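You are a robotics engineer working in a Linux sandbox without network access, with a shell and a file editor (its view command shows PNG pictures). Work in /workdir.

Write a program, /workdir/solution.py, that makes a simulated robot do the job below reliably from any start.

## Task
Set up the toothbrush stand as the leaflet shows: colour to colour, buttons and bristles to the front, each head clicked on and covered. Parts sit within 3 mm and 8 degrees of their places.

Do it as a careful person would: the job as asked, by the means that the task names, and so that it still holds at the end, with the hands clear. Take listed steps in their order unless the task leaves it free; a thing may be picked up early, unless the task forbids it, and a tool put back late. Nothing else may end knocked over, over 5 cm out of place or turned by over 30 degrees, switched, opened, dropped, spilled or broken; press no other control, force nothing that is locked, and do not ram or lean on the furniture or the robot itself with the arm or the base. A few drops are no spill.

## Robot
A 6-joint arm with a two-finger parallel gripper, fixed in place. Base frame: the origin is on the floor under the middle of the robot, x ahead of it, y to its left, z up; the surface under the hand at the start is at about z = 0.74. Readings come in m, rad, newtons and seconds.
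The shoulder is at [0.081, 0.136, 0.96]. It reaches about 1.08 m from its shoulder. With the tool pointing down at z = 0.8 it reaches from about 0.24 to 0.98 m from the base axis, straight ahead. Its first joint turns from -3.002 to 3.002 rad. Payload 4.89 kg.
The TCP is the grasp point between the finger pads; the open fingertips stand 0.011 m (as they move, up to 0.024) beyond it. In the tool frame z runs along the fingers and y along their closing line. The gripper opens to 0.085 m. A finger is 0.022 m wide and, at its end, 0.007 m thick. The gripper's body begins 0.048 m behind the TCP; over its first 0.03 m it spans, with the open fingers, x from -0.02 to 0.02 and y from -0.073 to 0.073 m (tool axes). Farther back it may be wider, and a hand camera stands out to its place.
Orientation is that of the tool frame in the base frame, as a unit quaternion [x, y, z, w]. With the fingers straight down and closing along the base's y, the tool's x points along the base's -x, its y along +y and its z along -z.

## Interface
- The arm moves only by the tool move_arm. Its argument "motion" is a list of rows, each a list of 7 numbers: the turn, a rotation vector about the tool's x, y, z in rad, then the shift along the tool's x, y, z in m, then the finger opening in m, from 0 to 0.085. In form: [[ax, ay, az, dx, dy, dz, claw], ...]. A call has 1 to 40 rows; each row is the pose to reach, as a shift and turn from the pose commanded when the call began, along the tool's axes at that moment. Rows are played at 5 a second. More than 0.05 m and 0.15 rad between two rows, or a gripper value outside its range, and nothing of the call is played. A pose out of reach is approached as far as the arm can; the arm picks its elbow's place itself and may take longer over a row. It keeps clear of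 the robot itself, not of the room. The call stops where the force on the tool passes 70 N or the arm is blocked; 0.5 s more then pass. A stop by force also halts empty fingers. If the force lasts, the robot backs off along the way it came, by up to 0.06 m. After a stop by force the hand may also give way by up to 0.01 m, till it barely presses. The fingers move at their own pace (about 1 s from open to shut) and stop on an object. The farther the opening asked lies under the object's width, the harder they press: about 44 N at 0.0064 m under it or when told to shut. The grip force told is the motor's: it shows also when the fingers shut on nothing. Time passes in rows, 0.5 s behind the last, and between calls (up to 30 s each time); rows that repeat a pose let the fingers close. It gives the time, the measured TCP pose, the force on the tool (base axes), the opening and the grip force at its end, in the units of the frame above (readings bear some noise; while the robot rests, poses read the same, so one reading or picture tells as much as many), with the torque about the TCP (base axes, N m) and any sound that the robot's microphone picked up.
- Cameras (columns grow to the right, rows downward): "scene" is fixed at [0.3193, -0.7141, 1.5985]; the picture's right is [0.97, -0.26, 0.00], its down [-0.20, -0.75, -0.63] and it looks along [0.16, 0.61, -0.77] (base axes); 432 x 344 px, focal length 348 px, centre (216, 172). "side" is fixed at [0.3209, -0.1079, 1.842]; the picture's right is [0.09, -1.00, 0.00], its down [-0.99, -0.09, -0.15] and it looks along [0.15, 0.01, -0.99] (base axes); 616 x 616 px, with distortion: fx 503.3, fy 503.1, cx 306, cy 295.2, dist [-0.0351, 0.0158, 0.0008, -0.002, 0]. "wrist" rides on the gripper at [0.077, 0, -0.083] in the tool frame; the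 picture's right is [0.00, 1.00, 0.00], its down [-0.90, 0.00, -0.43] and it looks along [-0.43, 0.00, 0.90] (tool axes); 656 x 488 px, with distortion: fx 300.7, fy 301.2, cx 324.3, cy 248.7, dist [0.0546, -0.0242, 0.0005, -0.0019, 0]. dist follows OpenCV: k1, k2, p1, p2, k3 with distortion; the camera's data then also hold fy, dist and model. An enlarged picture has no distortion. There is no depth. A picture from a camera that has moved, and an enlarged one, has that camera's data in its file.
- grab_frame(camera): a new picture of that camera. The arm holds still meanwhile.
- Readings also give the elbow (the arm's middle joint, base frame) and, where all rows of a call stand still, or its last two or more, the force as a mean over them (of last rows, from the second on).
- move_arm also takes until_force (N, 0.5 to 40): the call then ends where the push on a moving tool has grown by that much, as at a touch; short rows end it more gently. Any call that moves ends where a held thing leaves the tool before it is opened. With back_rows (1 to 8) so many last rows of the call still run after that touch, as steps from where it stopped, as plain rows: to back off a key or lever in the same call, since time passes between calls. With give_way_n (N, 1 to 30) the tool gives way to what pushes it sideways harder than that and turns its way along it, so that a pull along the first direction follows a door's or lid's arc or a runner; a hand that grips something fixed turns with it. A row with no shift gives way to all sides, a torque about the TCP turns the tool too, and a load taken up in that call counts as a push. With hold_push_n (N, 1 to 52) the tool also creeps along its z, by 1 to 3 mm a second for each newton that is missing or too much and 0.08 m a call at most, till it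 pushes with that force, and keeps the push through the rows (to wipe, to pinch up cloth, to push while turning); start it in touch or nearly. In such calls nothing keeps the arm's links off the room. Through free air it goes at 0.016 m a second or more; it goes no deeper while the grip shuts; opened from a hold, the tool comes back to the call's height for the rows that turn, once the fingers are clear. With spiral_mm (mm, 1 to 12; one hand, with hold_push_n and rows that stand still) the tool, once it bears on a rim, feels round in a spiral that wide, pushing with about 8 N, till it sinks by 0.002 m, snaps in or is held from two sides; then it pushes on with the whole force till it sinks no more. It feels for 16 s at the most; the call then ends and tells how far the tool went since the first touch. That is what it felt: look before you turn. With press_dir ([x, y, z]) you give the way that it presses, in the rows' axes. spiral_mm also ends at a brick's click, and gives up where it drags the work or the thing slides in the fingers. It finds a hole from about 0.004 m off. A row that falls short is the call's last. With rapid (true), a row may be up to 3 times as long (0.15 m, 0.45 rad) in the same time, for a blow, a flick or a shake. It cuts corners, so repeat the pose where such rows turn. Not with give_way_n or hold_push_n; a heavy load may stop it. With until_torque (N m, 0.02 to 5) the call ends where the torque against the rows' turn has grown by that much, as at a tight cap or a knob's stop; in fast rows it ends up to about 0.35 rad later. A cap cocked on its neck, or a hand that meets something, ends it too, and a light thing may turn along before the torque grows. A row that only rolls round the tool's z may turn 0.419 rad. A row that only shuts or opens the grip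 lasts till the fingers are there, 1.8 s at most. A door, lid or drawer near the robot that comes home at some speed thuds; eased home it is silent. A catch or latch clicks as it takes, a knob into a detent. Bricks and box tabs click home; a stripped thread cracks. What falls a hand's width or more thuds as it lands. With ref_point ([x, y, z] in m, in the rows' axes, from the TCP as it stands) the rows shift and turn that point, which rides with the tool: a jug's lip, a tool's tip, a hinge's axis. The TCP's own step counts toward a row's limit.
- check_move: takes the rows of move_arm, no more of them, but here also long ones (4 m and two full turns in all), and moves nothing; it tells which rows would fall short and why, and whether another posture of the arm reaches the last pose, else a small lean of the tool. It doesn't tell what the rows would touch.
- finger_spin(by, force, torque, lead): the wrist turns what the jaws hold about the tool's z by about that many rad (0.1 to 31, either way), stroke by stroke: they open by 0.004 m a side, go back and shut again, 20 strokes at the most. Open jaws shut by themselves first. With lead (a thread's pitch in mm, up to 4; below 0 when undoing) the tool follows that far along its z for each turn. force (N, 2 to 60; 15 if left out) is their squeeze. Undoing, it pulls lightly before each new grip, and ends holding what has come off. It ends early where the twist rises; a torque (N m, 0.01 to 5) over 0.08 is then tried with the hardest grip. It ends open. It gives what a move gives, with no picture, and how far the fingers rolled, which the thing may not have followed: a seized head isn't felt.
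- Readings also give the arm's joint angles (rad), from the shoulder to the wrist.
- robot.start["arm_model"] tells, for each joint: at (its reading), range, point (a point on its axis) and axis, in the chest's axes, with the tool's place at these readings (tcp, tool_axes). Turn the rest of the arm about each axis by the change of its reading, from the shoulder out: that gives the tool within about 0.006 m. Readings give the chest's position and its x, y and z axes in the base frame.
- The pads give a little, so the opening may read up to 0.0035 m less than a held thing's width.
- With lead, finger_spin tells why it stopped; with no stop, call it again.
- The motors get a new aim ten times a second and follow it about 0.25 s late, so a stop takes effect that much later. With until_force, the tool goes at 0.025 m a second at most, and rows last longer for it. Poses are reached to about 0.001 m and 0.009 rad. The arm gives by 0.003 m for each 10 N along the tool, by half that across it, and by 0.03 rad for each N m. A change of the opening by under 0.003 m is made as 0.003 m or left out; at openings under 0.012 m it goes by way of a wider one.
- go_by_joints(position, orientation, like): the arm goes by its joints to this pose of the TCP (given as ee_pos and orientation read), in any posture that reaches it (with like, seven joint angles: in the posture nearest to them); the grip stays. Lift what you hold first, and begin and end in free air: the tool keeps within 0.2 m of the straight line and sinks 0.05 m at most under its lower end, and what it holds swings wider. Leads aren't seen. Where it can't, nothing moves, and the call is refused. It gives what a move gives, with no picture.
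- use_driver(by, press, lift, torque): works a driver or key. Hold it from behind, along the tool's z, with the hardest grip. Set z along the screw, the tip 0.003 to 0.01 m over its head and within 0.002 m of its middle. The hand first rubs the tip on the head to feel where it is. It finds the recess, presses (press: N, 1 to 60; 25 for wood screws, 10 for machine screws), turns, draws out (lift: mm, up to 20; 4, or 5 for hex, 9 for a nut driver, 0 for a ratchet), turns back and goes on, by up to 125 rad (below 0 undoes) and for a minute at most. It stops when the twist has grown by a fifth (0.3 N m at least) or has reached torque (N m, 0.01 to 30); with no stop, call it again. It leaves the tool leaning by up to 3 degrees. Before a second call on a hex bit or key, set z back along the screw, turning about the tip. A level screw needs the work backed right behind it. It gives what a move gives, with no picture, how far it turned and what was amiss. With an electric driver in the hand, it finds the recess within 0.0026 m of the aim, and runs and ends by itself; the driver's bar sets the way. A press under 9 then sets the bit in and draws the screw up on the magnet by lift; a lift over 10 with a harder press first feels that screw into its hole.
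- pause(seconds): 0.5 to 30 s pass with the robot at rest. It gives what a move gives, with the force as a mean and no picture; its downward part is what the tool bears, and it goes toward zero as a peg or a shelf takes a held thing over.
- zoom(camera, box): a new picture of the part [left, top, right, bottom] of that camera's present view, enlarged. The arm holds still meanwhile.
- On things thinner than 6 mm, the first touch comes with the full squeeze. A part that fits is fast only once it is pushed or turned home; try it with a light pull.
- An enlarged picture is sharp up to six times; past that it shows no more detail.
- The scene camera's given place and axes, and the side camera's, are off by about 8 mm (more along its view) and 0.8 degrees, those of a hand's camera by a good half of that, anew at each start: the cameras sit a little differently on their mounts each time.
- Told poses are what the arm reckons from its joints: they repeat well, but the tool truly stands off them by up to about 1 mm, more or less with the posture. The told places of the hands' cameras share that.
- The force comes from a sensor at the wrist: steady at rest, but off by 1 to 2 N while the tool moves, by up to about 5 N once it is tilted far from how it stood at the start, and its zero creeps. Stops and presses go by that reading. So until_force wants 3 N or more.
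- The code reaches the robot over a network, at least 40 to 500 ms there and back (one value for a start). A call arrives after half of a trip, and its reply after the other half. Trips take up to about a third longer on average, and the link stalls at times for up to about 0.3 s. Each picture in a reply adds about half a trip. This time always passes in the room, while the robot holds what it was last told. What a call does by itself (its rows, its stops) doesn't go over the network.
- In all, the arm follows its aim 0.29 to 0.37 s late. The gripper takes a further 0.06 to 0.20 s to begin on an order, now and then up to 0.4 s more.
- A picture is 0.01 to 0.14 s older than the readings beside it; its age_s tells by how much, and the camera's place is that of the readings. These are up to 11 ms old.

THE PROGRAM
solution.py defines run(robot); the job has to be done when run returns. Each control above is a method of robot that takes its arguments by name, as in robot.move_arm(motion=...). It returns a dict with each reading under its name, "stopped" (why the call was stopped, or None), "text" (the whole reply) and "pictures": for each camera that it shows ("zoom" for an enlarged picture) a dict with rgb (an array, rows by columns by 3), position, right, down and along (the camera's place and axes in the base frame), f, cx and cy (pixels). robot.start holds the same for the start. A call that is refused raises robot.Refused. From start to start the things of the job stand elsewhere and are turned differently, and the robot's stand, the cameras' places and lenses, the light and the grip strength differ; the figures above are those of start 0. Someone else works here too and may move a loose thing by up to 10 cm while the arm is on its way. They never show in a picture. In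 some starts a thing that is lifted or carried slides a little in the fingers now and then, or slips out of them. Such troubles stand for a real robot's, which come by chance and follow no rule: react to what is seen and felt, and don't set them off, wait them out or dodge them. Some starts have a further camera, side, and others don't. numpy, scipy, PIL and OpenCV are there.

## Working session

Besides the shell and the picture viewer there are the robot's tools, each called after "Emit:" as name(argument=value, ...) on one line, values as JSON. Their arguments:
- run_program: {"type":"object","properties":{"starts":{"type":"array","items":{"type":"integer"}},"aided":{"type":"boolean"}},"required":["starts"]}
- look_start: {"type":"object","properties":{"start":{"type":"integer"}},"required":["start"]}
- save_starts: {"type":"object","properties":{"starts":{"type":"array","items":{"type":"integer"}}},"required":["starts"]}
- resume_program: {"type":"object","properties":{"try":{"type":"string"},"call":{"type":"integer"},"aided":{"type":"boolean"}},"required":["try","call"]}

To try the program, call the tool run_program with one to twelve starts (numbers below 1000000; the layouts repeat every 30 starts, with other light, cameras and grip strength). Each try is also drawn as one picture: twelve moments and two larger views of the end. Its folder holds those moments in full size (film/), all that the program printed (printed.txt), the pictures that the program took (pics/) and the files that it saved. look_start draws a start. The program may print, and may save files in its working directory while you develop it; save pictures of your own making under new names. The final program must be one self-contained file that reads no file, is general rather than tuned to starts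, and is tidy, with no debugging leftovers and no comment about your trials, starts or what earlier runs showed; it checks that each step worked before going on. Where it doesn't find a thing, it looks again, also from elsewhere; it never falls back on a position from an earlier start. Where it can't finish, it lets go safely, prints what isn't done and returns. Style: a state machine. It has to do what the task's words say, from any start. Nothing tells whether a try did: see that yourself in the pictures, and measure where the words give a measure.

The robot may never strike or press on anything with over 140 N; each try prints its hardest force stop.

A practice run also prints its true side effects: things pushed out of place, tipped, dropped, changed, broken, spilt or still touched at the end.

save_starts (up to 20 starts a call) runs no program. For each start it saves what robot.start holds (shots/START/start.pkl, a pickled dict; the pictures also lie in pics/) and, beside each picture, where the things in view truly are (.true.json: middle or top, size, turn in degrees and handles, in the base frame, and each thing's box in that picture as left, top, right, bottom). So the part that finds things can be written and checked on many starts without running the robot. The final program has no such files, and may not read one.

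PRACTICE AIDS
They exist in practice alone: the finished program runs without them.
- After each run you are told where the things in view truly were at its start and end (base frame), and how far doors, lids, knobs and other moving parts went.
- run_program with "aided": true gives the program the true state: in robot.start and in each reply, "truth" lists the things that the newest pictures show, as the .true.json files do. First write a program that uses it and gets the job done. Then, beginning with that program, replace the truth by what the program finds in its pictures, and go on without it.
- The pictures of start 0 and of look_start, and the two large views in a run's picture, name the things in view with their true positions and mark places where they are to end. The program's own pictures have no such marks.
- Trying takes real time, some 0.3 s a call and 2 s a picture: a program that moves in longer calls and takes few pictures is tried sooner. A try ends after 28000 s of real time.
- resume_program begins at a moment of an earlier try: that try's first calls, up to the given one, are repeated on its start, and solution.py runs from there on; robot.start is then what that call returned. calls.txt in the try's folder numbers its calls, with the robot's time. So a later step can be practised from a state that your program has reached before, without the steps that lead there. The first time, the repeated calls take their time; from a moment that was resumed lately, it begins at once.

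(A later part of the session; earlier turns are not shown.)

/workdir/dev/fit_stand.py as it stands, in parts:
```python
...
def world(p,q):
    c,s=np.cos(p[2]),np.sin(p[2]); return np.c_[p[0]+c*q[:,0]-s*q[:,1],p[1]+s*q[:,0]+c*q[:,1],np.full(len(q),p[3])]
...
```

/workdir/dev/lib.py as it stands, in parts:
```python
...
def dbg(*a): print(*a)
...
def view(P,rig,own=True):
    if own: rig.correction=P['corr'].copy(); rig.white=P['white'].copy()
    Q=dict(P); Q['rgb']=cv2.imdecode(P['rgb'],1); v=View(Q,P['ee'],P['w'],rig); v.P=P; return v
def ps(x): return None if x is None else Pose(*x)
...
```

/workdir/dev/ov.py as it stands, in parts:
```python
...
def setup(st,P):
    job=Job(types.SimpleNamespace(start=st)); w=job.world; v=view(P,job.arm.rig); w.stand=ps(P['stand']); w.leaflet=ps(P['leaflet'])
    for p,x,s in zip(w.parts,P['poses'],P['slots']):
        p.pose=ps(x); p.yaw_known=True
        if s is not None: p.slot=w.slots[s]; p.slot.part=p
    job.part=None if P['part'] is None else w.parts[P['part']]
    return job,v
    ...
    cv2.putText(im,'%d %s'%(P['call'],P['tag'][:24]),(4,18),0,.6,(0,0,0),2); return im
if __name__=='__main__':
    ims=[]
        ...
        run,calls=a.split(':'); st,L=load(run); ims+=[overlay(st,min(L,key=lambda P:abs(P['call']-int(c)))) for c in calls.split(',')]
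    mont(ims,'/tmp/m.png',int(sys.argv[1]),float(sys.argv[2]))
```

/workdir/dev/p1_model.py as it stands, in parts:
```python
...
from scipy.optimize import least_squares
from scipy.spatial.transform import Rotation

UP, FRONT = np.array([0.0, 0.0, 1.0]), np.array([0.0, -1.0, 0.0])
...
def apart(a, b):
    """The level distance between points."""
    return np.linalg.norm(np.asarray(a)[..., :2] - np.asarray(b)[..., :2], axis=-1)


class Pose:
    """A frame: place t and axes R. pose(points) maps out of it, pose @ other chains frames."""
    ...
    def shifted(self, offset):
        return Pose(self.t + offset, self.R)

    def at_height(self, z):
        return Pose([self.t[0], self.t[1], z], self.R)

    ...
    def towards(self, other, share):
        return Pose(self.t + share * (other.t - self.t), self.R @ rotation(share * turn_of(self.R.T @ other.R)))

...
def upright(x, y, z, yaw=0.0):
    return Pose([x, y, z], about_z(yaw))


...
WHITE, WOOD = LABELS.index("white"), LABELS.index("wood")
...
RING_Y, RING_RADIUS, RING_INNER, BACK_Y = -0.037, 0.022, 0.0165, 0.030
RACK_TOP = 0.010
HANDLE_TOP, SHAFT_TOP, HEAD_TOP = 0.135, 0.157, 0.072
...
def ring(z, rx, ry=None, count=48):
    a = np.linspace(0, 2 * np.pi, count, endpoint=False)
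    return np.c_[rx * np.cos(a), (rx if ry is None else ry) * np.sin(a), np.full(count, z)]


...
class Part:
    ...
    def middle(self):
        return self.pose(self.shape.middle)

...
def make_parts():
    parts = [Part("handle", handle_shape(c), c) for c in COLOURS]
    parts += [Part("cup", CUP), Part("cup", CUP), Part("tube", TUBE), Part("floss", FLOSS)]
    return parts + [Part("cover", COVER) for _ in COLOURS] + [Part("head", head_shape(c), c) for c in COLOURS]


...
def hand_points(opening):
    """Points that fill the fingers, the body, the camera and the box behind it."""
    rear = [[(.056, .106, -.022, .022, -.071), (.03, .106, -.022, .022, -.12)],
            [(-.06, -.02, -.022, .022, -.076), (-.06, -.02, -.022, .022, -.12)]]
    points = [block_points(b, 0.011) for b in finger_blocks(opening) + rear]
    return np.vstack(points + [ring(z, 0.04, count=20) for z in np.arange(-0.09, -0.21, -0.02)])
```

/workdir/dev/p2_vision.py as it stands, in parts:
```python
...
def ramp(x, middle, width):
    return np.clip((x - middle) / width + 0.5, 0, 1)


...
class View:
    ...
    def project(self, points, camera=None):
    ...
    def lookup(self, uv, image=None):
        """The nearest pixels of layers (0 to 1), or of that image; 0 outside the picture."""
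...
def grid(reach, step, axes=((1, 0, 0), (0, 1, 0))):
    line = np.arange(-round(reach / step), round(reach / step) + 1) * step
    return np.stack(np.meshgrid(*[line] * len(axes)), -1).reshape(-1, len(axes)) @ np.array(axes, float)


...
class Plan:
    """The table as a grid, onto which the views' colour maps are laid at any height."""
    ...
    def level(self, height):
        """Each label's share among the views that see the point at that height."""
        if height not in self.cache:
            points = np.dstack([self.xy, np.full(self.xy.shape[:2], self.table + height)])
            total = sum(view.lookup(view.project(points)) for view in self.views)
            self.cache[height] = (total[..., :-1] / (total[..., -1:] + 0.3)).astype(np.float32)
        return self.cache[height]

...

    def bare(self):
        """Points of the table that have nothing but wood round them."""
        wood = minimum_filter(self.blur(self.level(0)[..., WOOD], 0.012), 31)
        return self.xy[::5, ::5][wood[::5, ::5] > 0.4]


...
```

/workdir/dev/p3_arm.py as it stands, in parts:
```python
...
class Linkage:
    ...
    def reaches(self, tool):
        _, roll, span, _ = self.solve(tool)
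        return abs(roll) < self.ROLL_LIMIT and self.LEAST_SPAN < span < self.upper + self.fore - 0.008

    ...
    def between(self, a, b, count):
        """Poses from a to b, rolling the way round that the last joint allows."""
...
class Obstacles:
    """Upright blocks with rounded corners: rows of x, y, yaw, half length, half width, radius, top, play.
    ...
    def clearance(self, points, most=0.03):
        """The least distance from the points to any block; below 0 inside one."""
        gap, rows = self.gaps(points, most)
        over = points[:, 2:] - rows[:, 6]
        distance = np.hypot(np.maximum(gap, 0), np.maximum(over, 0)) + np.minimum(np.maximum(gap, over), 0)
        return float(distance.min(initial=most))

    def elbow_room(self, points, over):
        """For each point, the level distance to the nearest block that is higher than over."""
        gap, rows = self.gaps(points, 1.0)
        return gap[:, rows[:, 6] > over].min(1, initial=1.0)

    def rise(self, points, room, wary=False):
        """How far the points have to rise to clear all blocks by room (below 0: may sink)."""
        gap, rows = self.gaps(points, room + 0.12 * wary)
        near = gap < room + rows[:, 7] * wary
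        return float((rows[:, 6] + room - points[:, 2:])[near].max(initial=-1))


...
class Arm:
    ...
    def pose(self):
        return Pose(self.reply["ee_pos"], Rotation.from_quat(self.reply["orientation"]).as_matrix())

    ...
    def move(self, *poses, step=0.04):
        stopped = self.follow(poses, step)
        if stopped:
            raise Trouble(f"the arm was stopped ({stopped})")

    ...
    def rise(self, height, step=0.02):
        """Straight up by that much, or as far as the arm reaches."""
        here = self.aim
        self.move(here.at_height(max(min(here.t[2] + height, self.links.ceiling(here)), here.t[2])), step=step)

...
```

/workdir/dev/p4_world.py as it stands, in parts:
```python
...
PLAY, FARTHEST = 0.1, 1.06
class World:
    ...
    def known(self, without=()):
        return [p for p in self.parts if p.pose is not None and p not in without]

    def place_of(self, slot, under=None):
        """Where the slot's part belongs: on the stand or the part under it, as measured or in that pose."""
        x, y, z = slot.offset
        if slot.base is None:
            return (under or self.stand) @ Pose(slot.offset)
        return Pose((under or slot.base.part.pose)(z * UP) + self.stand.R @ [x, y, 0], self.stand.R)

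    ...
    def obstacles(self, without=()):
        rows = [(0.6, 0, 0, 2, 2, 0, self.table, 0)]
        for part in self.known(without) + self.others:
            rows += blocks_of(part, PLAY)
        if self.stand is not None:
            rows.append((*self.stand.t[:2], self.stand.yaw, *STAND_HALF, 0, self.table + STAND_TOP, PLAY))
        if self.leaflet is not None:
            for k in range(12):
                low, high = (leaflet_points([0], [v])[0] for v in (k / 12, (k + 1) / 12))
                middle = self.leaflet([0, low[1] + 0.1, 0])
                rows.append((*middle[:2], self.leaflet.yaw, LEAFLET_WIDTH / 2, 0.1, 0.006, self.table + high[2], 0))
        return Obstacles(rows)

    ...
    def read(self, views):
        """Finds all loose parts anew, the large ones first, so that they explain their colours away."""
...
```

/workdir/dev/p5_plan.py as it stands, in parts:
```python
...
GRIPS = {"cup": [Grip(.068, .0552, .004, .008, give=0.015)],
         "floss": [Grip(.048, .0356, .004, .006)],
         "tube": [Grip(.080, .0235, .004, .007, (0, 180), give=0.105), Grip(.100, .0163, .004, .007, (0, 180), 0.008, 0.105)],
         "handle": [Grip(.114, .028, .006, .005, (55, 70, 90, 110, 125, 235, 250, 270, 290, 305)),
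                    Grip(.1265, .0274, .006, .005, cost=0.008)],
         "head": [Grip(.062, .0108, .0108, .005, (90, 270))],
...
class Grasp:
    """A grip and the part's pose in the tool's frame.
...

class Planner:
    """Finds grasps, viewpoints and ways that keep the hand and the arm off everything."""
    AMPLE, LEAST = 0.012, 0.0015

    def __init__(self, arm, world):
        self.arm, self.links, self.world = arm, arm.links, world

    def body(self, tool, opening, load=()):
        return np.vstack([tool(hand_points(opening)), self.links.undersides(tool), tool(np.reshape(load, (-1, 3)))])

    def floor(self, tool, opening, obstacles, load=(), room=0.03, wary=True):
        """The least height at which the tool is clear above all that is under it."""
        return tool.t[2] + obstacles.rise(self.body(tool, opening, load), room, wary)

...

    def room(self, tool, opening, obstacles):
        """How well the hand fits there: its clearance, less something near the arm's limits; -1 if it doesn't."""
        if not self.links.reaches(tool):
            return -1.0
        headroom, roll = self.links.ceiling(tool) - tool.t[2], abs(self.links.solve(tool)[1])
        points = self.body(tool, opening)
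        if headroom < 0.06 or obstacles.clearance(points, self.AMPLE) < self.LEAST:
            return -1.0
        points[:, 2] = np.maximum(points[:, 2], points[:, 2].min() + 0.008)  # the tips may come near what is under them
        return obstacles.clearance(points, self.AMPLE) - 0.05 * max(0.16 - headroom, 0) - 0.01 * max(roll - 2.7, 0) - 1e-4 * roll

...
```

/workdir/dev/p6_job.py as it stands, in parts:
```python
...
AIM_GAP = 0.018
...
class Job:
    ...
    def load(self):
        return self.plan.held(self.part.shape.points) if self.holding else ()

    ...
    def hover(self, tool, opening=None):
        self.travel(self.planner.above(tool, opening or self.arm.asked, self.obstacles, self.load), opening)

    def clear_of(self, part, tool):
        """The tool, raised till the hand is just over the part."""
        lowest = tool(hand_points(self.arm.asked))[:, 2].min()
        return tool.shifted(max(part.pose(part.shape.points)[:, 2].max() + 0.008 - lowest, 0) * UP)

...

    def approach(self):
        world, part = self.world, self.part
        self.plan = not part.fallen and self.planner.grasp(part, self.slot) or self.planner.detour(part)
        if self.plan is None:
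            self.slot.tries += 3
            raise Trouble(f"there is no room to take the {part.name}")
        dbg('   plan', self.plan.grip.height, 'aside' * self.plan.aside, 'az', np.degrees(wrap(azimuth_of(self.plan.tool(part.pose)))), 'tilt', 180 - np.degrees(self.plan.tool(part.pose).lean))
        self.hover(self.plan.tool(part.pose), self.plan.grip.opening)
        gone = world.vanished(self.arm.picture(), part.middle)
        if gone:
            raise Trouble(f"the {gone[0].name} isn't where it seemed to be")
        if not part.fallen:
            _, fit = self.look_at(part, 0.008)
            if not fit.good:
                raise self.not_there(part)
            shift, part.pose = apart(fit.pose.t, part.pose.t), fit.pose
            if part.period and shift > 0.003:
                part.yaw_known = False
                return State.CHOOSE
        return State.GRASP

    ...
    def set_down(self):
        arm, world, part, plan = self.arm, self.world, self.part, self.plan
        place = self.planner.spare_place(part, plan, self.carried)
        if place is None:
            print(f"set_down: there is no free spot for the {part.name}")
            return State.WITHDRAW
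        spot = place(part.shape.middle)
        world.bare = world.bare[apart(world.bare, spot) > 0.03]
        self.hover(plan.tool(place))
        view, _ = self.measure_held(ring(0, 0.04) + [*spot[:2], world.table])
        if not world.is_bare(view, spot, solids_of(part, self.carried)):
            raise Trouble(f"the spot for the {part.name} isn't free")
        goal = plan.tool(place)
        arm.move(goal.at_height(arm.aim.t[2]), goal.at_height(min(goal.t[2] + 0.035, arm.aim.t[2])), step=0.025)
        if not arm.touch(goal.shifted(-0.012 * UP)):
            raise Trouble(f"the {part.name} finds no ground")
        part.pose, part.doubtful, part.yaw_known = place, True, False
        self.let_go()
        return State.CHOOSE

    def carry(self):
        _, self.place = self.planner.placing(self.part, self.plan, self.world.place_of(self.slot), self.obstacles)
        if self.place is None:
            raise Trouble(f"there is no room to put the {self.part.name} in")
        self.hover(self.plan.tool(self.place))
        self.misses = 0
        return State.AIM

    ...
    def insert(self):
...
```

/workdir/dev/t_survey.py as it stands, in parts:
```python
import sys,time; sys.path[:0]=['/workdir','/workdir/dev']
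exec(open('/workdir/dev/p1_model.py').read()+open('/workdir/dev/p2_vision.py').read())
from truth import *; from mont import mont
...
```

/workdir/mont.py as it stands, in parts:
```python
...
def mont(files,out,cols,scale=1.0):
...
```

```bash
cd /workdir && python3 - <<'E'
import json,glob,collections
names=collections.defaultdict(list)
for s in range(20):
    for f in glob.glob(f'shots/{s}/**/*.true.json',recursive=True):
        d=json.load(open(f)); T=d if isinstance(d,list) else d.get('things',d.get('truth'))
        for t in T: names[t['name']].append((s,t.get('centre') or t.get('top'),t.get('size')))
import numpy as np
for n,v in names.items():
    c=np.array([x[1] for x in v]); print(n,len({x[0] for x in v}),c.min(0),c.max(0),v[0][2])
E
grep -nE "TROUBLE" runs/024_start66/dbg.txt | cut -c1-200
```

```text
toothbrush stand 20 [ 0.543 -0.161  0.754] [0.727 0.045 0.754] [0.25, 0.13, 0.028]
red toothbrush handle 20 [ 0.398 -0.017  0.818] [0.707 0.342 0.818] [0.028, 0.028, 0.157]
head cover 20 [ 0.347 -0.507  0.756] [ 0.698 -0.105  0.756] [0.025, 0.025, 0.033]
yellow toothbrush handle 20 [ 0.404 -0.028  0.818] [0.814 0.222 0.818] [0.028, 0.028, 0.157]
green toothbrush handle 20 [0.379 0.095 0.818] [0.756 0.397 0.818] [0.028, 0.028, 0.157]
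blue toothbrush handle 20 [0.424 0.006 0.818] [0.647 0.26  0.818] [0.028, 0.028, 0.157]
rinse cup 20 [ 0.396 -0.605  0.779] [0.902 0.378 0.779] [0.056, 0.055, 0.078]
toothpaste tube 20 [ 0.445 -0.129  0.8  ] [0.846 0.376 0.8  ] [0.046, 0.032, 0.12]
floss pot 20 [ 0.387 -0.496  0.764] [ 0.838 -0.044  0.764] [0.036, 0.036, 0.048]
red brush head 20 [ 0.586 -0.472  0.786] [ 0.823 -0.184  0.786] [0.014, 0.014, 0.072]
yellow brush head 20 [ 0.571 -0.398  0.786] [ 0.822 -0.098  0.786] [0.014, 0.014, 0.072]
green brush head 20 [ 0.58  -0.509  0.786] [ 0.824 -0.227  0.786] [0.014, 0.014, 0.072]
185:[126] !! TROUBLE INSPECT the green handle can't be made out where it seemed to be
```

```bash
cd /workdir && sed -n 55,110p runs/023_start43/dbg.txt | cut -c1-210; echo ......; sed -n 150,200p runs/024_start66/dbg.txt | cut -c1-210
```

```text
[36]    plan 0.0680  az -15.0000 tilt 0.0000
[37]    play 9  [ 0.9056 -0.0182  0.9062] e [-0.4  0.6  0.3] F [0.3, 1.2, -1.1] w 0.0713 g 0.1000  
[38]    there? cup 0.8165
[39]    locate cup moved [-3.2389  1.9115] at [ 0.9028 -0.0169] yaw 0.0 share 0.9100 283 colour 0.6826
[39] == GRASP left cup t 74.7000
[40]    play 6 {'until_force': 6} [ 0.9025 -0.0169  0.8421] e [-0.3  0.   0.2] F [1.4, 0.7, -0.9] w 0.0713 g 0.1000  
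[41]    play 8 {'until_force': 5} [ 0.9026 -0.0168  0.8078] e [-0.2  0.1 -0.3] F [0.9, 0.9, -0.3] w 0.0713 g 0.0000  
[42]    play 2  [ 0.9028 -0.0169  0.8082] e [ 0.1 -0.   0.2] F [0.4, 0.9, -1.2] w 0.0549 g 17.6000  
[43]    play 3  [ 0.9029 -0.0169  0.8227] e [ 0.2 -0.  -0.3] F [0.6, 0.6, -1.5] w 0.0549 g 18.0000  
[43] == CARRY left cup t 84.3000
[44]    play 11  [0.7053 0.0898 0.9953] e [0.6 0.6 0.1] F [0.9, 0.4, -1.2] w 0.0542 g 18.1000  
[44] == AIM left cup t 88.1000
[45]    TRUE rinse cup [0.705 0.09  0.966] -52.0000 {'tilt': 1, 'foot_top_z': [0.927, 1.006]}
[45]    held cup | foot [-1.2  0.4  0.4] turn [0.1 0.5] share 0.82 193 | foot [-1.2  0.4  0.4] turn [0.1 0.5] share 0.79 184 | foot [-1.2  0.4  0.4] turn [0.1 0.5] share 0.79 184
[45]    stand [-0.4849  0.765   0.    ] 0.0380 1.0000 168
[46]    play 9  [0.705  0.0891 0.854 ] e [ 0.2 -0.5  0.2] F [0.6, 0.0, -0.3] w 0.0542 g 17.6000  
[46] == AIM left cup t 91.8000
[47]    TRUE rinse cup [0.705 0.089 0.825] -52.0000 {'tilt': 0, 'foot_top_z': [0.786, 0.864]}
[47]    held cup | foot [ 0.2  0.1 -0.1] turn [ 0.  -0.1] share 0.87 202 | foot [ 0.2  0.1 -0.1] turn [ 0.  -0.1] share 0.87 202 | foot [ 0.2  0.1 -0.1] turn [ 0.  -0.1] share 0.87 202
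[47]    stand [-0.6103  0.5493  0.    ] 0.0416 1.0000 80
[47] == INSERT left cup t 91.8000
[48]    play 18 {'until_force': 4} [0.7043 0.086  0.8178] e [-0.3 -3.3  5.8] F [-0.3, -8.2, -1.3] w 0.0549 g 21.3000 stopped in row 17: the force on the tool changed b 
[48]    left 1.8202 True
[48] == RELEASE left cup t 96.8000
[49]    play 2  [0.704  0.0852 0.8173] e [-0.3 -0.8 -0.5] F [0.5, 0.9, -0.5] w 0.0713 g 0.0000  
[50]    play 5  [0.7037 0.0885 0.8808] e [-0.6  2.5  0. ] F [0.9, 1.5, -0.9] w 0.0713 g 0.1000  
[50] == VERIFY left cup t 101.0000
[51]    TRUE toothbrush stand [ 0.67  -0.006  0.754] -91.0000 {'tilt': 0, 'foot_top_z': [0.74, 0.768]}
[51]    TRUE rinse cup [0.702 0.081 0.787] -54.0000 {'tilt': 0, 'foot_top_z': [0.748, 0.826]}
[51]    locate cup moved [-2.7315 -4.5635] at [0.7013 0.0851] yaw 11.9 share 0.1324 36 colour 0.3316
[52]    play 5  [0.6351 0.0946 0.9406] e [0.1 0.  0.6] F [1.1, 0.2, -0.5] w 0.0713 g 0.1000  
[53]    locate cup moved [-1.8844 -4.4387] at [0.7022 0.0853] yaw 11.9 share 0.1604 43 colour 0.4341
[54]    play 11  [0.6654 0.0319 0.9398] e [ 0.1 -0.5 -0.2] F [1.5, 1.5, -0.5] w 0.0713 g 0.0000  
[55]    locate cup moved [-0.3241 -4.4572] at [0.7038 0.0852] yaw 11.9 share 0.2285 61 colour 0.5965
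[56]    play 21  [0.6742 0.1518 0.9402] e [ 0.4 -0.1  0.2] F [0.3, 0.4, 0.1] w 0.0713 g 0.1000  
[57]    locate cup moved [-2.2203 -4.2796] at [0.7019 0.0854] yaw 11.9 share 0.1866 50 colour 0.5427
[58]    play 18  [0.7703 0.1085 0.94  ] e [-0.3 -0.2 -0. ] F [-0.7, 0.7, -1.4] w 0.0713 g 0.1000  
[59]    locate cup moved [-4.5814 -4.3866] at [0.6995 0.0853] yaw 11.9 share 0.2090 56 colour 0.4803
[59]    VERIFY left cup off 0.0000 lean 0.0000 angle 0.0000 seated True
[59] == CHOOSE left cup t 116.6000
[59] == INSPECT right cup t 116.6000
[59] == APPROACH right cup t 116.6000
[59]    plan 0.0680  az -30.0000 tilt 0.0000
[60]    play 20  [ 0.7051 -0.2226  0.8744] e [-0.1  0.7 -0. ] F [1.1, 1.1, -0.5] w 0.0713 g 0.1000  
[61]    play 3  [ 0.6986 -0.257   0.8681] e [-0.1 -0.4  0.2] F [0.7, 1.0, -0.8] w 0.0713 g 0.0000  
[62]    there? cup 0.8017
[62]    there? cover 0.9402
[62]    there? cover 0.9096
[62]    there? cover 0.9306
[62]    there? red head 0.9206
[62]    there? green head 1.1949
[62]    there? blue head 0.9266
[63]    locate cup moved [-0.7397  1.9304] at [ 0.6979 -0.2547] yaw 0.0 share 0.8176 260 colour 0.7232
[63] == GRASP right cup t 123.3000
[64]    play 3 {'until_force': 6} [ 0.6978 -0.2548  0.8421] e [-0.1 -0.1  0.2] F [1.2, 0.8, -0.4] w 0.0713 g 0.1000  
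[65]    play 8 {'until_force': 5} [ 0.6978 -0.2549  0.8082] e [-0.1 -0.2  0.1] F [0.3, 0.3, -0.4] w 0.0713 g 0.2000  
......
[105] FLY handle 0.0300 0.0150 free 0.15 dist 0.035 tilt 90 z 0.75
[105] == CHOOSE red handle t 221.1000
[105] == INSPECT yellow handle t 221.1000
[106]    play 8  [0.4815 0.2006 0.9403] e [0.3 0.4 0.6] F [0.5, 1.0, 0.3] w 0.0516 g 0.1000  
[107]    TRUE red toothbrush handle [0.427 0.385 0.754] -8.0000 {'tilt': 90, 'foot_top_z': [0.734, 0.774]}
[107]    locate yellow handle moved [ 1.176  -0.7056] at [0.5243 0.2134] yaw 0.0 share 0.7327 148 colour 0.7778
[107]    front -128.3808 0.5542 0.5032
[108]    play 12  [0.4918 0.2431 0.9396] e [ 0.2 -0.  -0.1] F [0.3, 0.7, 0.7] w 0.0516 g 0.0000  
[109]    locate yellow handle moved [ 0.1286 -0.0787] at [0.5244 0.2134] yaw -128.4 share 0.8317 168 colour 0.8275
[109]    front -133.7178 0.7905 0.9964
[109] == APPROACH yellow handle t 233.6000
[109]    plan 0.1140  az -8.7178 tilt 0.0000
[110]    play 7  [0.525  0.2137 0.9494] e [0.6 0.3 0.1] F [-0.1, -0.3, 0.2] w 0.0377 g 0.1000  
[111]    there? yellow handle 0.7728
[111]    there? green handle 0.7567
[111]    there? blue handle 0.7443
[112]    locate yellow handle moved [-0.0154  0.0477] at [0.5244 0.2134] yaw -133.7 share 0.7610 121 colour 0.7630
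[112] == GRASP yellow handle t 236.1000
[113]    play 3 {'until_force': 6} [0.5241 0.2131 0.9264] e [-0.3 -0.3 -0.1] F [0.4, 0.1, 0.9] w 0.0377 g 0.0000  
[114]    play 16 {'until_force': 5} [0.5246 0.2133 0.8536] e [ 0.2 -0.1 -0.2] F [0.6, -0.4, 0.4] w 0.0377 g 0.1000  
[115]    play 2  [0.5246 0.2133 0.8538] e [ 0.1 -0.   0.1] F [0.5, 0.1, 0.1] w 0.0276 g 34.7000  
[116]    play 3  [0.5242 0.2133 0.8687] e [-0.3 -0.   0. ] F [0.6, -0.2, -0.9] w 0.0276 g 34.3000  
[116] == CARRY yellow handle t 245.1000
[117]    play 11  [0.6049 0.3724 1.0938] e [ 0.2 -0.9  0. ] F [0.6, -0.2, -1.6] w 0.0276 g 34.3000  
[118]    play 3  [0.6051 0.3734 1.0443] e [0.4 0.1 0.5] F [0.1, -0.3, -0.9] w 0.0276 g 34.4000  
[120]    play 4  [0.6559 0.5661 1.0996] e [-0.1 -0.6  0. ] F [0.3, -0.1, -0.2] w 0.0516 g 0.0000  
[122] FLY handle 0.1900 0.0400 free 0.13 dist 0.182 tilt 90 z 0.75
[122] == CHOOSE yellow handle t 252.7000
[122] == INSPECT green handle t 252.7000
[123]    play 9  [0.598  0.3297 0.9394] e [-0.5  0.6 -0. ] F [0.7, -0.7, 0.5] w 0.0516 g 0.1000  
[124]    TRUE yellow toothbrush handle [0.55  0.307 0.754] 141.0000 {'tilt': 90, 'foot_top_z': [0.739, 0.769]}
[124]    TRUE green toothbrush handle [0.595 0.24  0.754] -1.0000 {'tilt': 90, 'foot_top_z': [0.735, 0.773]}
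[124]    locate green handle moved [-5.9113 -7.4765] at [0.5888 0.3163] yaw 0.0 share 0.0870 12 colour 0.0192
[125]    play 21  [0.6313 0.2988 0.9391] e [ 0.5  0.6 -0.6] F [0.2, -0.5, 0.5] w 0.0516 g 0.0000  
[126]    locate green handle moved [-5.548  -6.1854] at [0.5892 0.3175] yaw 0.0 share 0.0693 14 colour 0.0727
[126] !! TROUBLE INSPECT the green handle can't be made out where it seemed to be
[126] == RECOVER green handle t 267.2000
[126] == SURVEY green handle t 267.2000
[127]    play 20  [0.4937 0.0077 1.0475] e [-0.4  0.3  0.1] F [0.4, 0.4, -0.2] w 0.0852 g 0.0000  
[128]    play 7  [ 0.4525 -0.0791  1.0801] e [-0.5  0.8  0.3] F [-0.2, 0.3, -0.4] w 0.0852 g 0.1000  
[130]    play 9  [ 0.3068 -0.342   1.0798] e [-1.  -0.2 -0. ] F [0.4, -0.3, -0.1] w 0.0852 g 0.1000  
[132]    play 8  [ 0.5211 -0.4675  1.0792] e [ 0.9  0.9 -0.6] F [-0.6, -0.5, -0.9] w 0.0852 g 0.1000  
[134]    play 7  [ 0.6578 -0.2929  1.0802] e [ 0.  -0.   0.4] F [-0.7, -0.6, -0.2] w 0.0852 g 0.1000  
[136]    play 8  [ 0.7179 -0.0497  1.0805] e [-0.3  0.5  0.7] F [0.2, -0.9, 0.2] w 0.0852 g 0.1000  
[138]    play 9  [0.6571 0.2389 1.0809] e [-0.7 -0.5  1.1] F [-0.2, -0.2, -0.6] w 0.0852 g 0.2000  
[140]    play 8  [0.3898 0.2429 1.0801] e [-0.3 -0.9  0.3] F [1.1, 0.2, 0.2] w 0.0852 g 0.0000  
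[142]    play 6  [0.3077 0.3934 1.0798] e [-0.1 -0.6 -0. ] F [0.8, -1.1, 0.0] w 0.0852 g 0.0000  
[144]    play 10  [0.3722 0.0794 1.0786] e [ 0.5  0.4 -1.2] F [-0.2, 0.2, 0.0] w 0.0852 g 0.1000  
[146]    play 8  [ 0.3295 -0.1902  1.0789] e [ 0.4 -0.2 -0.9] F [0.6, -0.6, -0.4] w 0.0852 g 0.0000  
[148]    play 9  [ 0.2113 -0.4751  1.079 ] e [-0.2 -0.1 -0.8] F [-0.2, 0.2, -0.2] w 0.0852 g 0.0000  
[150]    play 14  [ 0.6014 -0.1496  1.081 ] e [-0.2  0.4  1.2] F [-0.2, -0.5, -0.2] w 0.0852 g 0.0000  
```

```bash
cd /workdir/dev && cp -r /workdir/dev /tmp/dev_before_low && python3 - <<'E'
import re
def sub(f,a,b):
    s=open(f).read(); assert s.count(a)==1,(f,a,s.count(a)); open(f,'w').write(s.replace(a,b))
sub('p1_model.py','from scipy.spatial.transform import Rotation','from scipy.sparse import coo_matrix\nfrom scipy.sparse.csgraph import dijkstra\nfrom scipy.spatial import cKDTree\nfrom scipy.spatial.transform import Rotation')
sub('p1_model.py','RACK_TOP = 0.010','RACK_TOP, PEG_TOP = 0.010, 0.032')
sub('p4_world.py','''        if self.stand is not None:
            rows.append(''','''        rows += [(x, y, 0, 0, 0, 0.008, self.table + PEG_TOP, 0) for x, y, _ in self.rack]
        if self.stand is not None:
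            rows.append(''')
sub('p5_plan.py','''    AMPLE, LEAST = 0.012, 0.0015
''','''    AMPLE, LEAST, LIFT = 0.012, 0.0015, 0.028
''')
sub('p5_plan.py','''    def room(self, tool, opening, obstacles):''','''    def low_route(self, start, goal, opening, obstacles, load):
        """A way to just over goal that leads round things and keeps the load low, where a slip does least harm; or None."""
        def margin(point):
            return min(self.AMPLE + 0.25 * apart([start.t, goal.t], point).min(), 0.035)

        length = apart(start.t, goal.t)
        spots = (start.t + goal.t) / 2 + grid(length / 2 + 0.2, 0.02)
        way, far = apart(spots, start.t) + apart(spots, goal.t), apart(spots, [0, 0])
        spots = np.vstack([start.t, goal.t, spots[(way < length + 0.4) & (far > 0.34) & (far < FARTHEST - 0.1)]])
        shares = np.r_[0, 1, apart(spots[2:], start.t) / (apart(spots[2:], start.t) + apart(spots[2:], goal.t) + 1e-9)]
        turns = self.links.between(start, goal, 60)
        tools = [Pose([x, y, 0], turns[round(share * (len(turns) - 1))].R) for (x, y, _), share in zip(spots, shares)]
        points = np.vstack([hand_points(opening)[::3], load])
        rises = np.array([obstacles.rise(p(points), margin(p.t)) - margin(p.t) + (load @ p.R[2]).min() for p in tools])
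        rises -= self.world.table
        risks = 1 + rises / 0.01 + 2 * ramp(-obstacles.elbow_room(spots, self.world.table), -0.07, 0.08)
        order = cheapest_way(np.c_[spots[:, :2], rises], risks, 0.03)
        if order is None:
            return None
        path = [start] + [p for a, b in zip(order, order[1:]) for p in self.links.between(tools[a], tools[b], 2)[1:]]
        floors = [self.floor(p, opening, obstacles, load, 0.8 * margin(p.t), False) - 0.8 * margin(p.t) + self.LIFT for p in path]
        floors[-1] = max(floors[-1], goal.t[2])
        path = [p.at_height(z) for p, z in zip(path, minimum_filter(maximum_filter(floors, 7), 5))]
        return path if all(self.links.reaches(p) for p in path) else None

    def room(self, tool, opening, obstacles):''')
sub('p5_plan.py','''class Planner:''','''def cheapest_way(points, risks, stride):
    """The indices of the points on the way from the first to the second with the least sum of length times risk; or None."""
    a, b = cKDTree(points[:, :2]).query_pairs(stride, output_type="ndarray").T
    costs = (np.linalg.norm(points[a] - points[b], axis=1) + 1e-4) * (risks[a] + risks[b])
    _, onward = dijkstra(coo_matrix((costs, (a, b)), (len(points),) * 2), False, 1, True)
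    order = [0]
    while onward[order[-1]] >= 0:
        order.append(onward[order[-1]])
    return order if order[-1] == 1 else None


class Planner:''')
sub('p6_job.py','''    def clear_of(self, part, tool):''','''    def bring(self, pose, height):
        """Carries the part to at least that height over pose: low, as long as it is known where everything stands."""
        arm, tool = self.arm, self.plan.tool(pose)
        sure = not self.stale and self.world.known() == self.world.parts
        path = sure and self.planner.low_route(arm.aim, tool.shifted(height * UP), arm.asked, self.obstacles, self.load)
        dbg('   low', path and [round((p(self.load)[:, 2].min() - self.world.table) * 100) for p in path])
        if path:
            arm.move(*path, step=0.03)
        else:
            self.hover(tool)

    def clear_of(self, part, tool):''')
sub('p6_job.py','''        self.hover(plan.tool(place))
        view, _''','''        self.bring(place, 0.05)
        view, _''')
sub('p6_job.py','''        self.hover(self.plan.tool(self.place))
        self.misses = 0''','''        self.bring(self.place, self.slot.depth + AIM_GAP + 0.015)
        self.misses = 0''')
E
cat > t_low.py <<'E'
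from ov import *
import matplotlib; matplotlib.use('Agg')
E
python3 -c "import matplotlib" ; python3 - <<'E'
import sys; sys.path.insert(0,'/workdir/dev')
from lib import *
print(len(hand_points(0.03)), [len(p.shape.points) for p in make_parts()])
E
```

```text
1602 [208, 208, 208, 208, 64, 64, 128, 112, 48, 48, 48, 48, 232, 232, 232, 232]Traceback (most recent call last):
  File "<string>", line 1, in <module>
    import matplotlib
ModuleNotFoundError: No module named 'matplotlib'
```

```bash
cd /workdir/dev && cat > t_low.py <<'E'
from ov import *
def px(p): return (int(330-p[1]*520), int(470-(p[0]-0.2)*520))
def lagged(rows,tau=0.2):
    # rows at 5/s, first-order lag
    out=[];cur=rows[0]
    for a,b in list(zip(rows,rows[1:]))+[(rows[-1],rows[-1])]*4:
        for s in np.arange(1,5)/4: cur=cur.towards(a.towards(b,s),1-np.exp(-0.05/tau)); out.append(cur)
    return out
class Fake:
    def __init__(s,arm): s.rows=[arm.aim]; s.arm=arm
def one(run,draw_=True):
    st,L=load(run); ims=[]; last=None; rack=[]
    for P in L:
        if P['held'] is None or 'aim' not in P['tag'] or P['part']==last: continue
        last=P['part']; job,v=setup(st,P); w=job.world; p=job.part; arm=job.arm
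        slot=next(s for s in w.slots if s.part is None)
        if slot.kind!=p.kind: continue
        if p.kind=='head': rack.append(p.pose.t)
        w.rack=rack; grip=GRIPS[p.kind][0]; job.plan=Grasp(grip,ps(P['held']),np.eye(3)); job.holding=True; job.slot=slot
        arm.asked=grip.width-grip.squeeze
        goal=v.tool.at_height(job.plan.tool(w.place_of(slot)).t[2]+slot.depth+AIM_GAP+0.015)
        G=[Q for Q in L if Q['call']<P['call'] and 'approach' in Q['tag']][-1]; start=view(G,arm.rig).tool
        start=start.at_height(job.plan.tool(p.pose).t[2]+0.015); ob=job.obstacles
        t=time.time(); path=job.planner.low_route(start,goal,arm.asked,ob,job.load); t=time.time()-t
        if path is None: print(run,slot.name,'NONE'); continue
        hs=[(q(job.load)[:,2].min()-w.table) for q in path]
        rows=[start]; arm.aim=start
        def play(poses,**o): rows.extend(poses); arm.aim=poses[-1]; arm.reply=dict(ee_pos=poses[-1].t,orientation=Rotation.from_matrix(poses[-1].R).as_quat())
        arm.play=play; arm.move(*path,step=0.03)
        o2=Obstacles([r for r in ob.rows[1:] if r[5]!=0.008 or r[6]>w.table+0.04 or apart(r,start.t)>0.01])
        cl=[o2.clearance(job.planner.body(q,arm.asked,job.load),0.05) for q in lagged(rows)]
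        H=np.array([(q(job.load)[:,2].min()-w.table) for q in rows])
        print(run,'%-24s'%slot.name,'t %.1f rows %2d clear %4.1f at %d/%d meanH %4.1f max %4.1f'%(t,len(rows),min(cl)*1000,np.argmin(cl),len(cl),H.mean()*100,H.max()*100))
        im=np.full((480,720,3),255,np.uint8)
        for x,y,yaw,a,b,r,top,_ in ob.rows[1:]:
            pts=np.vstack([ring(0,max(r,1e-4),count=12)+[sx*a,sy*b,0] for sx in(-1,1) for sy in(-1,1)]); pts=upright(x,y,0,yaw)(pts)
            cv2.polylines(im,[cv2.convexHull(np.array([px(q) for q in pts]))],True,(0,0,0),1)
        for q,h in zip(path,hs):
            cv2.circle(im,px(q(job.load).mean(0)),4,(0,int(max(0,200-h*1200)),int(min(255,h*1500))),-1); cv2.line(im,px(q.t),px(q([0.03,0,0])),(255,150,0),1)
        cv2.putText(im,slot.name,(5,470),0,.8,(0,0,0),2); ims.append(im[60:,60:])
    return ims
if __name__=='__main__':
    for r in sys.argv[1:]: ims=one(r)
    mont(ims,'/tmp/m.png',4,0.6)
E
python3 t_low.py 023_start39
```

```text
023_start39 left cup                 t 0.2 rows 35 clear 26.6 at 118/152 meanH  3.4 max  6.1
023_start39 right cup                t 0.2 rows 29 clear 25.7 at 93/128 meanH  3.5 max  6.1
023_start39 floss                    t 0.2 rows 18 clear 17.2 at 83/84 meanH  3.7 max  6.1
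023_start39 tube                     t 0.3 rows 28 clear 16.4 at 123/124 meanH  3.6 max  6.1
023_start39 red handle               t 0.2 rows 10 clear 25.7 at 35/52 meanH  5.2 max  6.1
023_start39 yellow handle            t 0.2 rows 20 clear 22.0 at 91/92 meanH  4.1 max  6.1
023_start39 green handle             t 0.3 rows 22 clear 17.0 at 0/100 meanH  3.4 max  6.1
023_start39 blue handle              t 0.3 rows 21 clear 21.7 at 80/96 meanH  3.5 max  6.3
023_start39 red head                 t 0.3 rows 35 clear 20.8 at 0/152 meanH  5.9 max 19.8
023_start39 yellow head              t 0.3 rows 22 clear 22.1 at 0/100 meanH  9.2 max 19.8
023_start39 green head               t 0.3 rows 33 clear 25.4 at 123/144 meanH  6.1 max 19.8
023_start39 blue head                t 0.2 rows 14 clear 25.7 at 12/68 meanH 11.4 max 19.8
023_start39 cover on the red head    t 0.2 rows 27 clear 13.9 at 0/120 meanH 10.0 max 24.8
023_start39 cover on the yellow head t 0.2 rows 31 clear 28.1 at 28/136 meanH 10.3 max 24.8
023_start39 cover on the green head  t 0.2 rows 29 clear 30.2 at 98/128 meanH 10.6 max 24.8
023_start39 cover on the blue head   t 0.2 rows 25 clear 27.7 at 86/112 meanH 10.7 max 24.8
```

View /tmp/m.png

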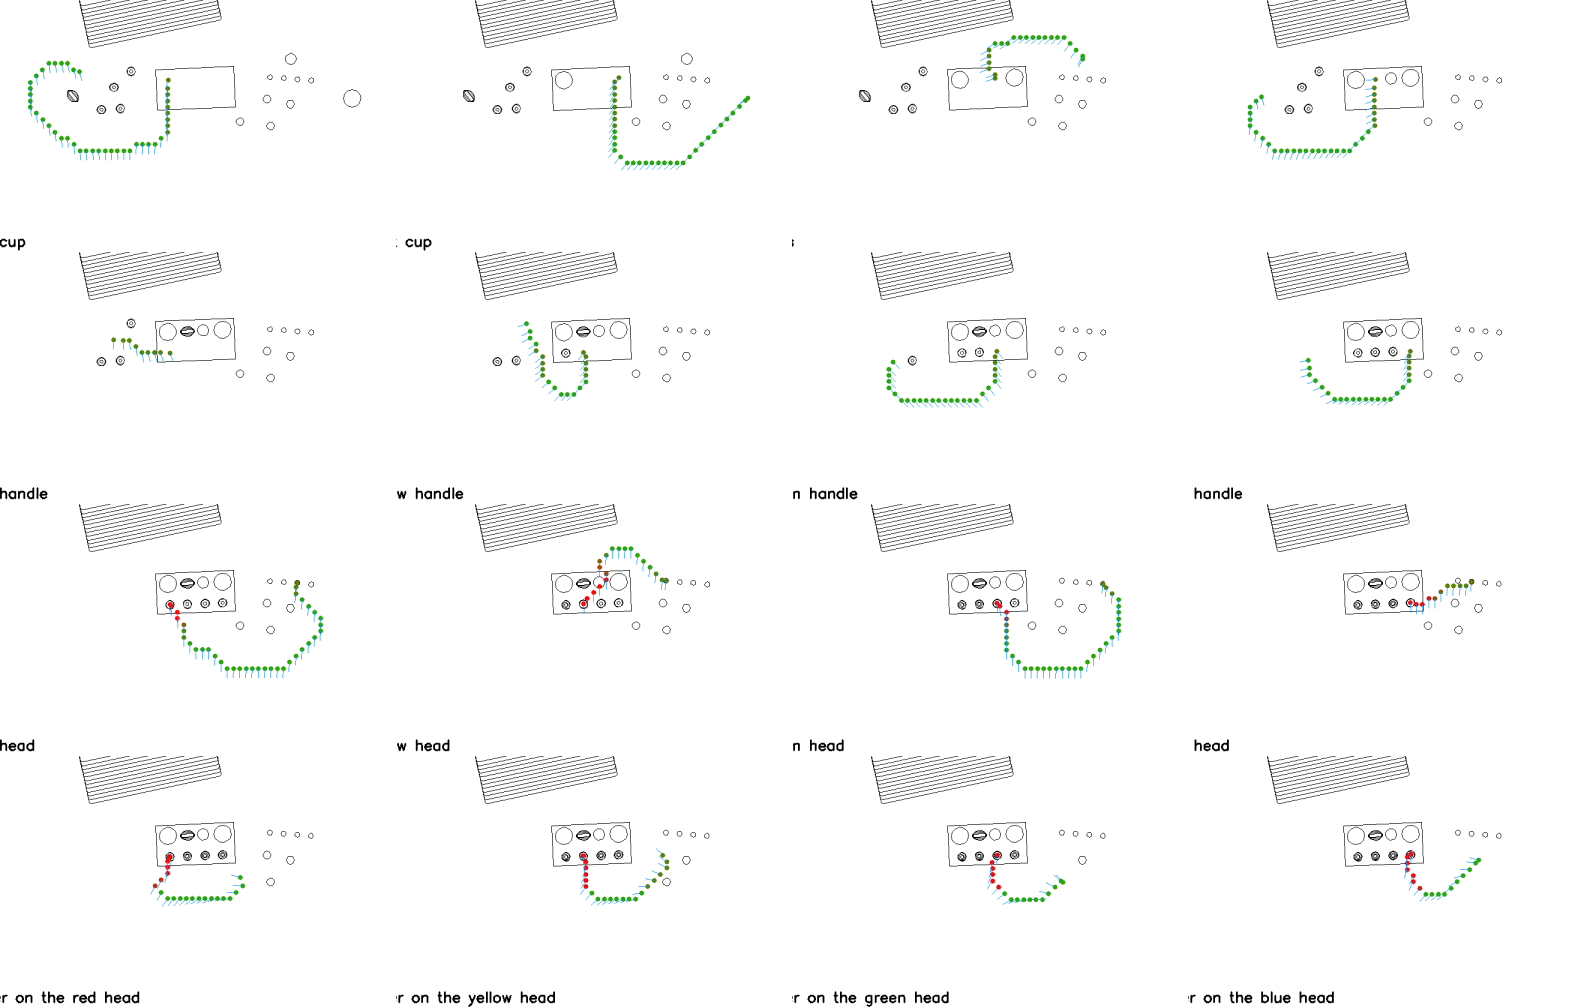

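```bash
cd /workdir/dev && cat > t_hull.py <<'E'
from ov import *
ims=[]
for run in sys.argv[1:]:
    st,L=load(run); S=[P for P in L if P['call']<36 and P['f']<330]; last=[P for P in L if P['call']>=36][0]
    job,v=setup(st,last); rig=job.arm.rig; views=[view(P,rig,False) for P in S]; plan=Plan(views,job.world.table)
    pts=np.dstack([plan.xy,np.full(plan.xy.shape[:2],plan.table)])
    num=sum(v.lookup(v.project(pts),v.image)*v.lookup(v.project(pts))[...,-1:] for v in views); den=sum(v.lookup(v.project(pts))[...,-1:] for v in views)
    im=np.ascontiguousarray((num/(den+1e-3))[...,::-1].astype(np.uint8)); b=plan.bare()
    q=np.rint((b-[0.15,-0.85])/0.004).astype(np.int32)
    for u in q: cv2.circle(im,tuple(map(int,u)),1,(0,255,0),-1)
    cv2.polylines(im,[cv2.convexHull(q)],True,(0,0,255),1)
    im=np.ascontiguousarray(im.transpose(1,0,2)[::-1,::-1]); cv2.putText(im,run,(5,15),0,.5,(255,255,255),1); ims.append(im)
mont(ims,'/tmp/m.png',4,1.0)
E
python3 t_hull.py 023_start33 023_start37 023_start39 023_start40 023_start43 023_start44 023_start45 023_start47 022_start32 022_start41 024_start66 024_start68 024_start72 024_start76 019_start31 019_start35 2>&1 | tail -3
```

```text
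(no output)
```

View /tmp/m.png

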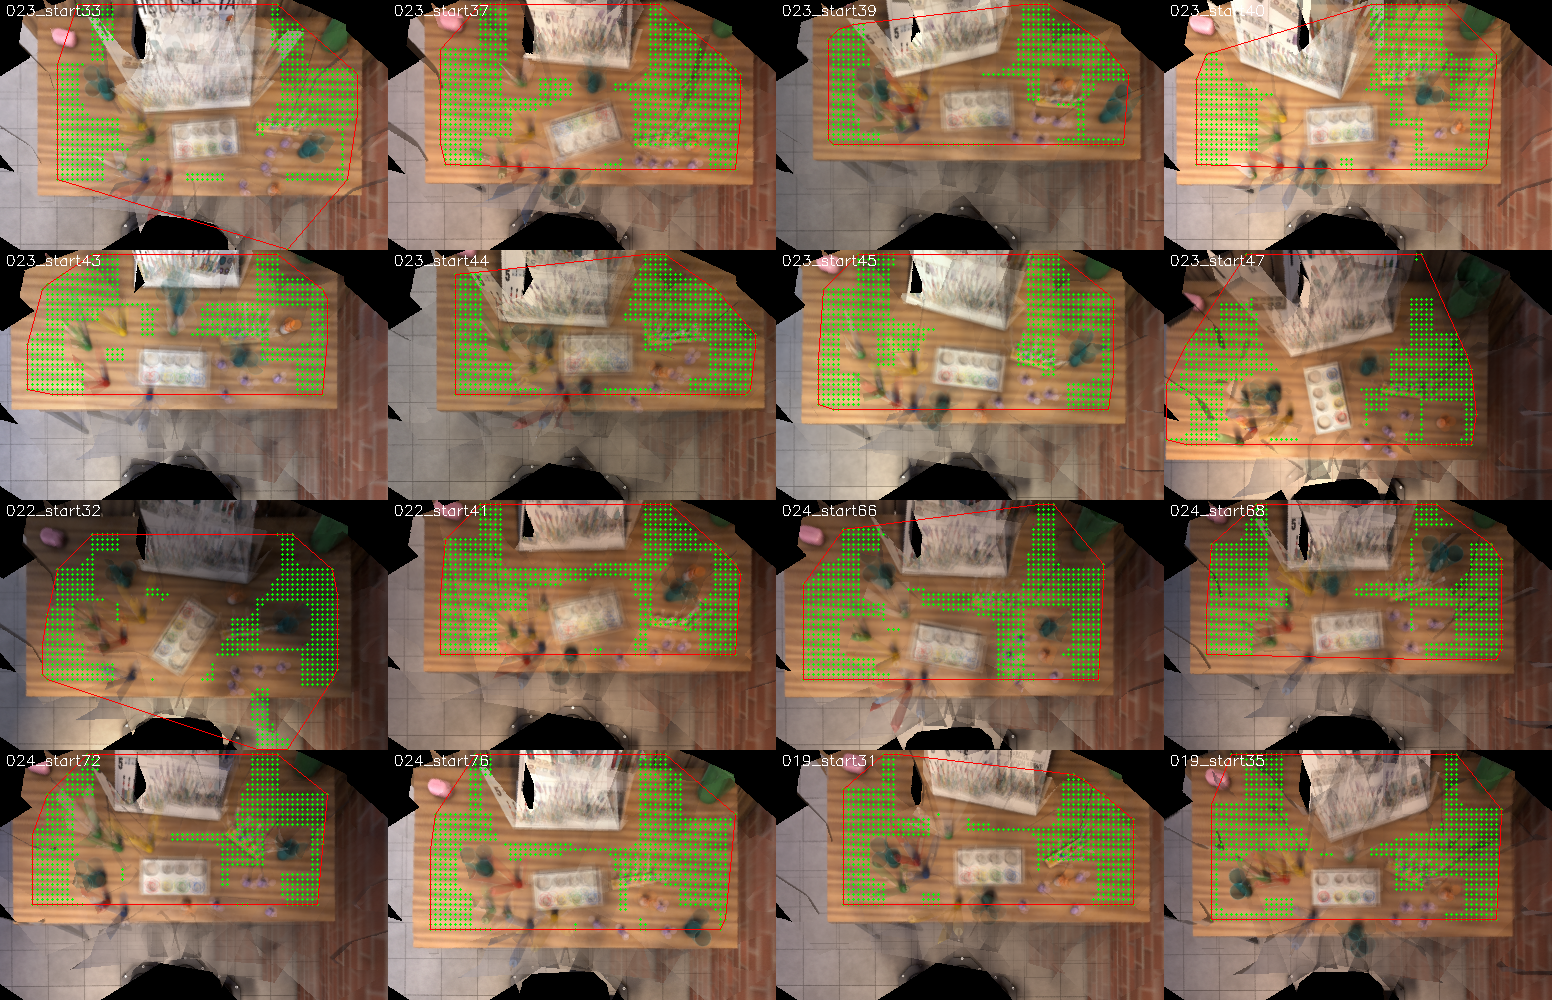

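```bash
cd /workdir/dev && python3 - <<'E'
def sub(f,a,b):
    s=open(f).read(); assert s.count(a)==1,(f,a,s.count(a)); open(f,'w').write(s.replace(a,b))
sub('p2_vision.py','''    def bare(self):''','''    def rim(self, middle):
        """The x of the table's front edge and the y of its right and left ends: the lines at which the wood stops."""
        wood, x, y = self.level(0)[..., WOOD], self.xy[0, :, 0], self.xy[:, 0, 1]

        def step(profile):
            return np.convolve(profile, np.r_[np.ones(4), 0, -np.ones(4)], "same")

        front = x[np.argmax(step(wood[abs(y - middle[1]) < 0.45].mean(0)) * (x < middle[0] - 0.06))]
        across = step(wood[:, abs(x - front - 0.13) < 0.12].mean(1))
        return front, y[np.argmax(across * (y < middle[1] - 0.3))], y[np.argmin(across * (y > middle[1] + 0.3))]

    def bare(self):''')
s=open('t_hull.py').read()
s=s.replace("    cv2.polylines(im,[cv2.convexHull(q)],True,(0,0,255),1)\n","    f,r,l=plan.rim(job.world.stand.t); print(run,np.round([f,r,l,l-r],3)); cv2.rectangle(im,(int((f-.15)/.004),int((r+.85)/.004)),(260,int((l+.85)/.004)),(255,0,0),1)\n").replace("    for u in q: cv2.circle(im,tuple(map(int,u)),1,(0,255,0),-1)\n","")
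open('t_hull.py','w').write(s)
E
python3 t_hull.py 023_start33 023_start37 023_start39 023_start40 023_start43 023_start44 023_start45 023_start47 022_start32 022_start41 024_start66 024_start68 024_start72 024_start76 019_start31 019_start35 019_start30 024_start69 024_start70 022_start37 2>&1 | tail -22
```

```text
023_start44 [ 0.502 -0.814  0.502  1.316]
023_start45 [ 0.45  -0.706  0.594  1.3  ]
023_start47 [ 0.31  -0.594  0.69   1.284]
022_start32 [ 0.358 -0.71   0.594  1.304]
022_start41 [ 0.458 -0.758  0.554  1.312]
024_start66 [ 0.358 -0.654  0.662  1.316]
024_start68 [ 0.45  -0.71   0.594  1.304]
024_start72 [ 0.458 -0.642  0.646  1.288]
024_start76 [ 0.354 -0.702  0.598  1.3  ]
019_start31 [ 0.458 -0.798  0.494  1.292]
019_start35 [ 0.402 -0.702  0.582  1.284]
019_start30 [ 0.31  -0.738  0.546  1.284]
024_start69 [ 0.506 -0.762  0.538  1.3  ]
024_start70 [ 0.41  -0.658  0.65   1.308]
Traceback (most recent call last):
  File "/workdir/dev/t_hull.py", line 4, in <module>
    st,L=load(run); S=[P for P in L if P['call']<36 and P['f']<330]; last=[P for P in L if P['call']>=36][0]
         ~~~~^^^^^
  File "/workdir/dev/lib.py", line 10, in load
    st,L=pickle.load(open(glob.glob(f'/workdir/runs/{run}*/log.pkl')[0] if '/' not in run else run,'rb')); return st,L
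                          ~~~~~~~~~~~~~~~~~~~~~~~~~~~~~~~~~~~~~~~~~~^^^
IndexError: list index out of range
```

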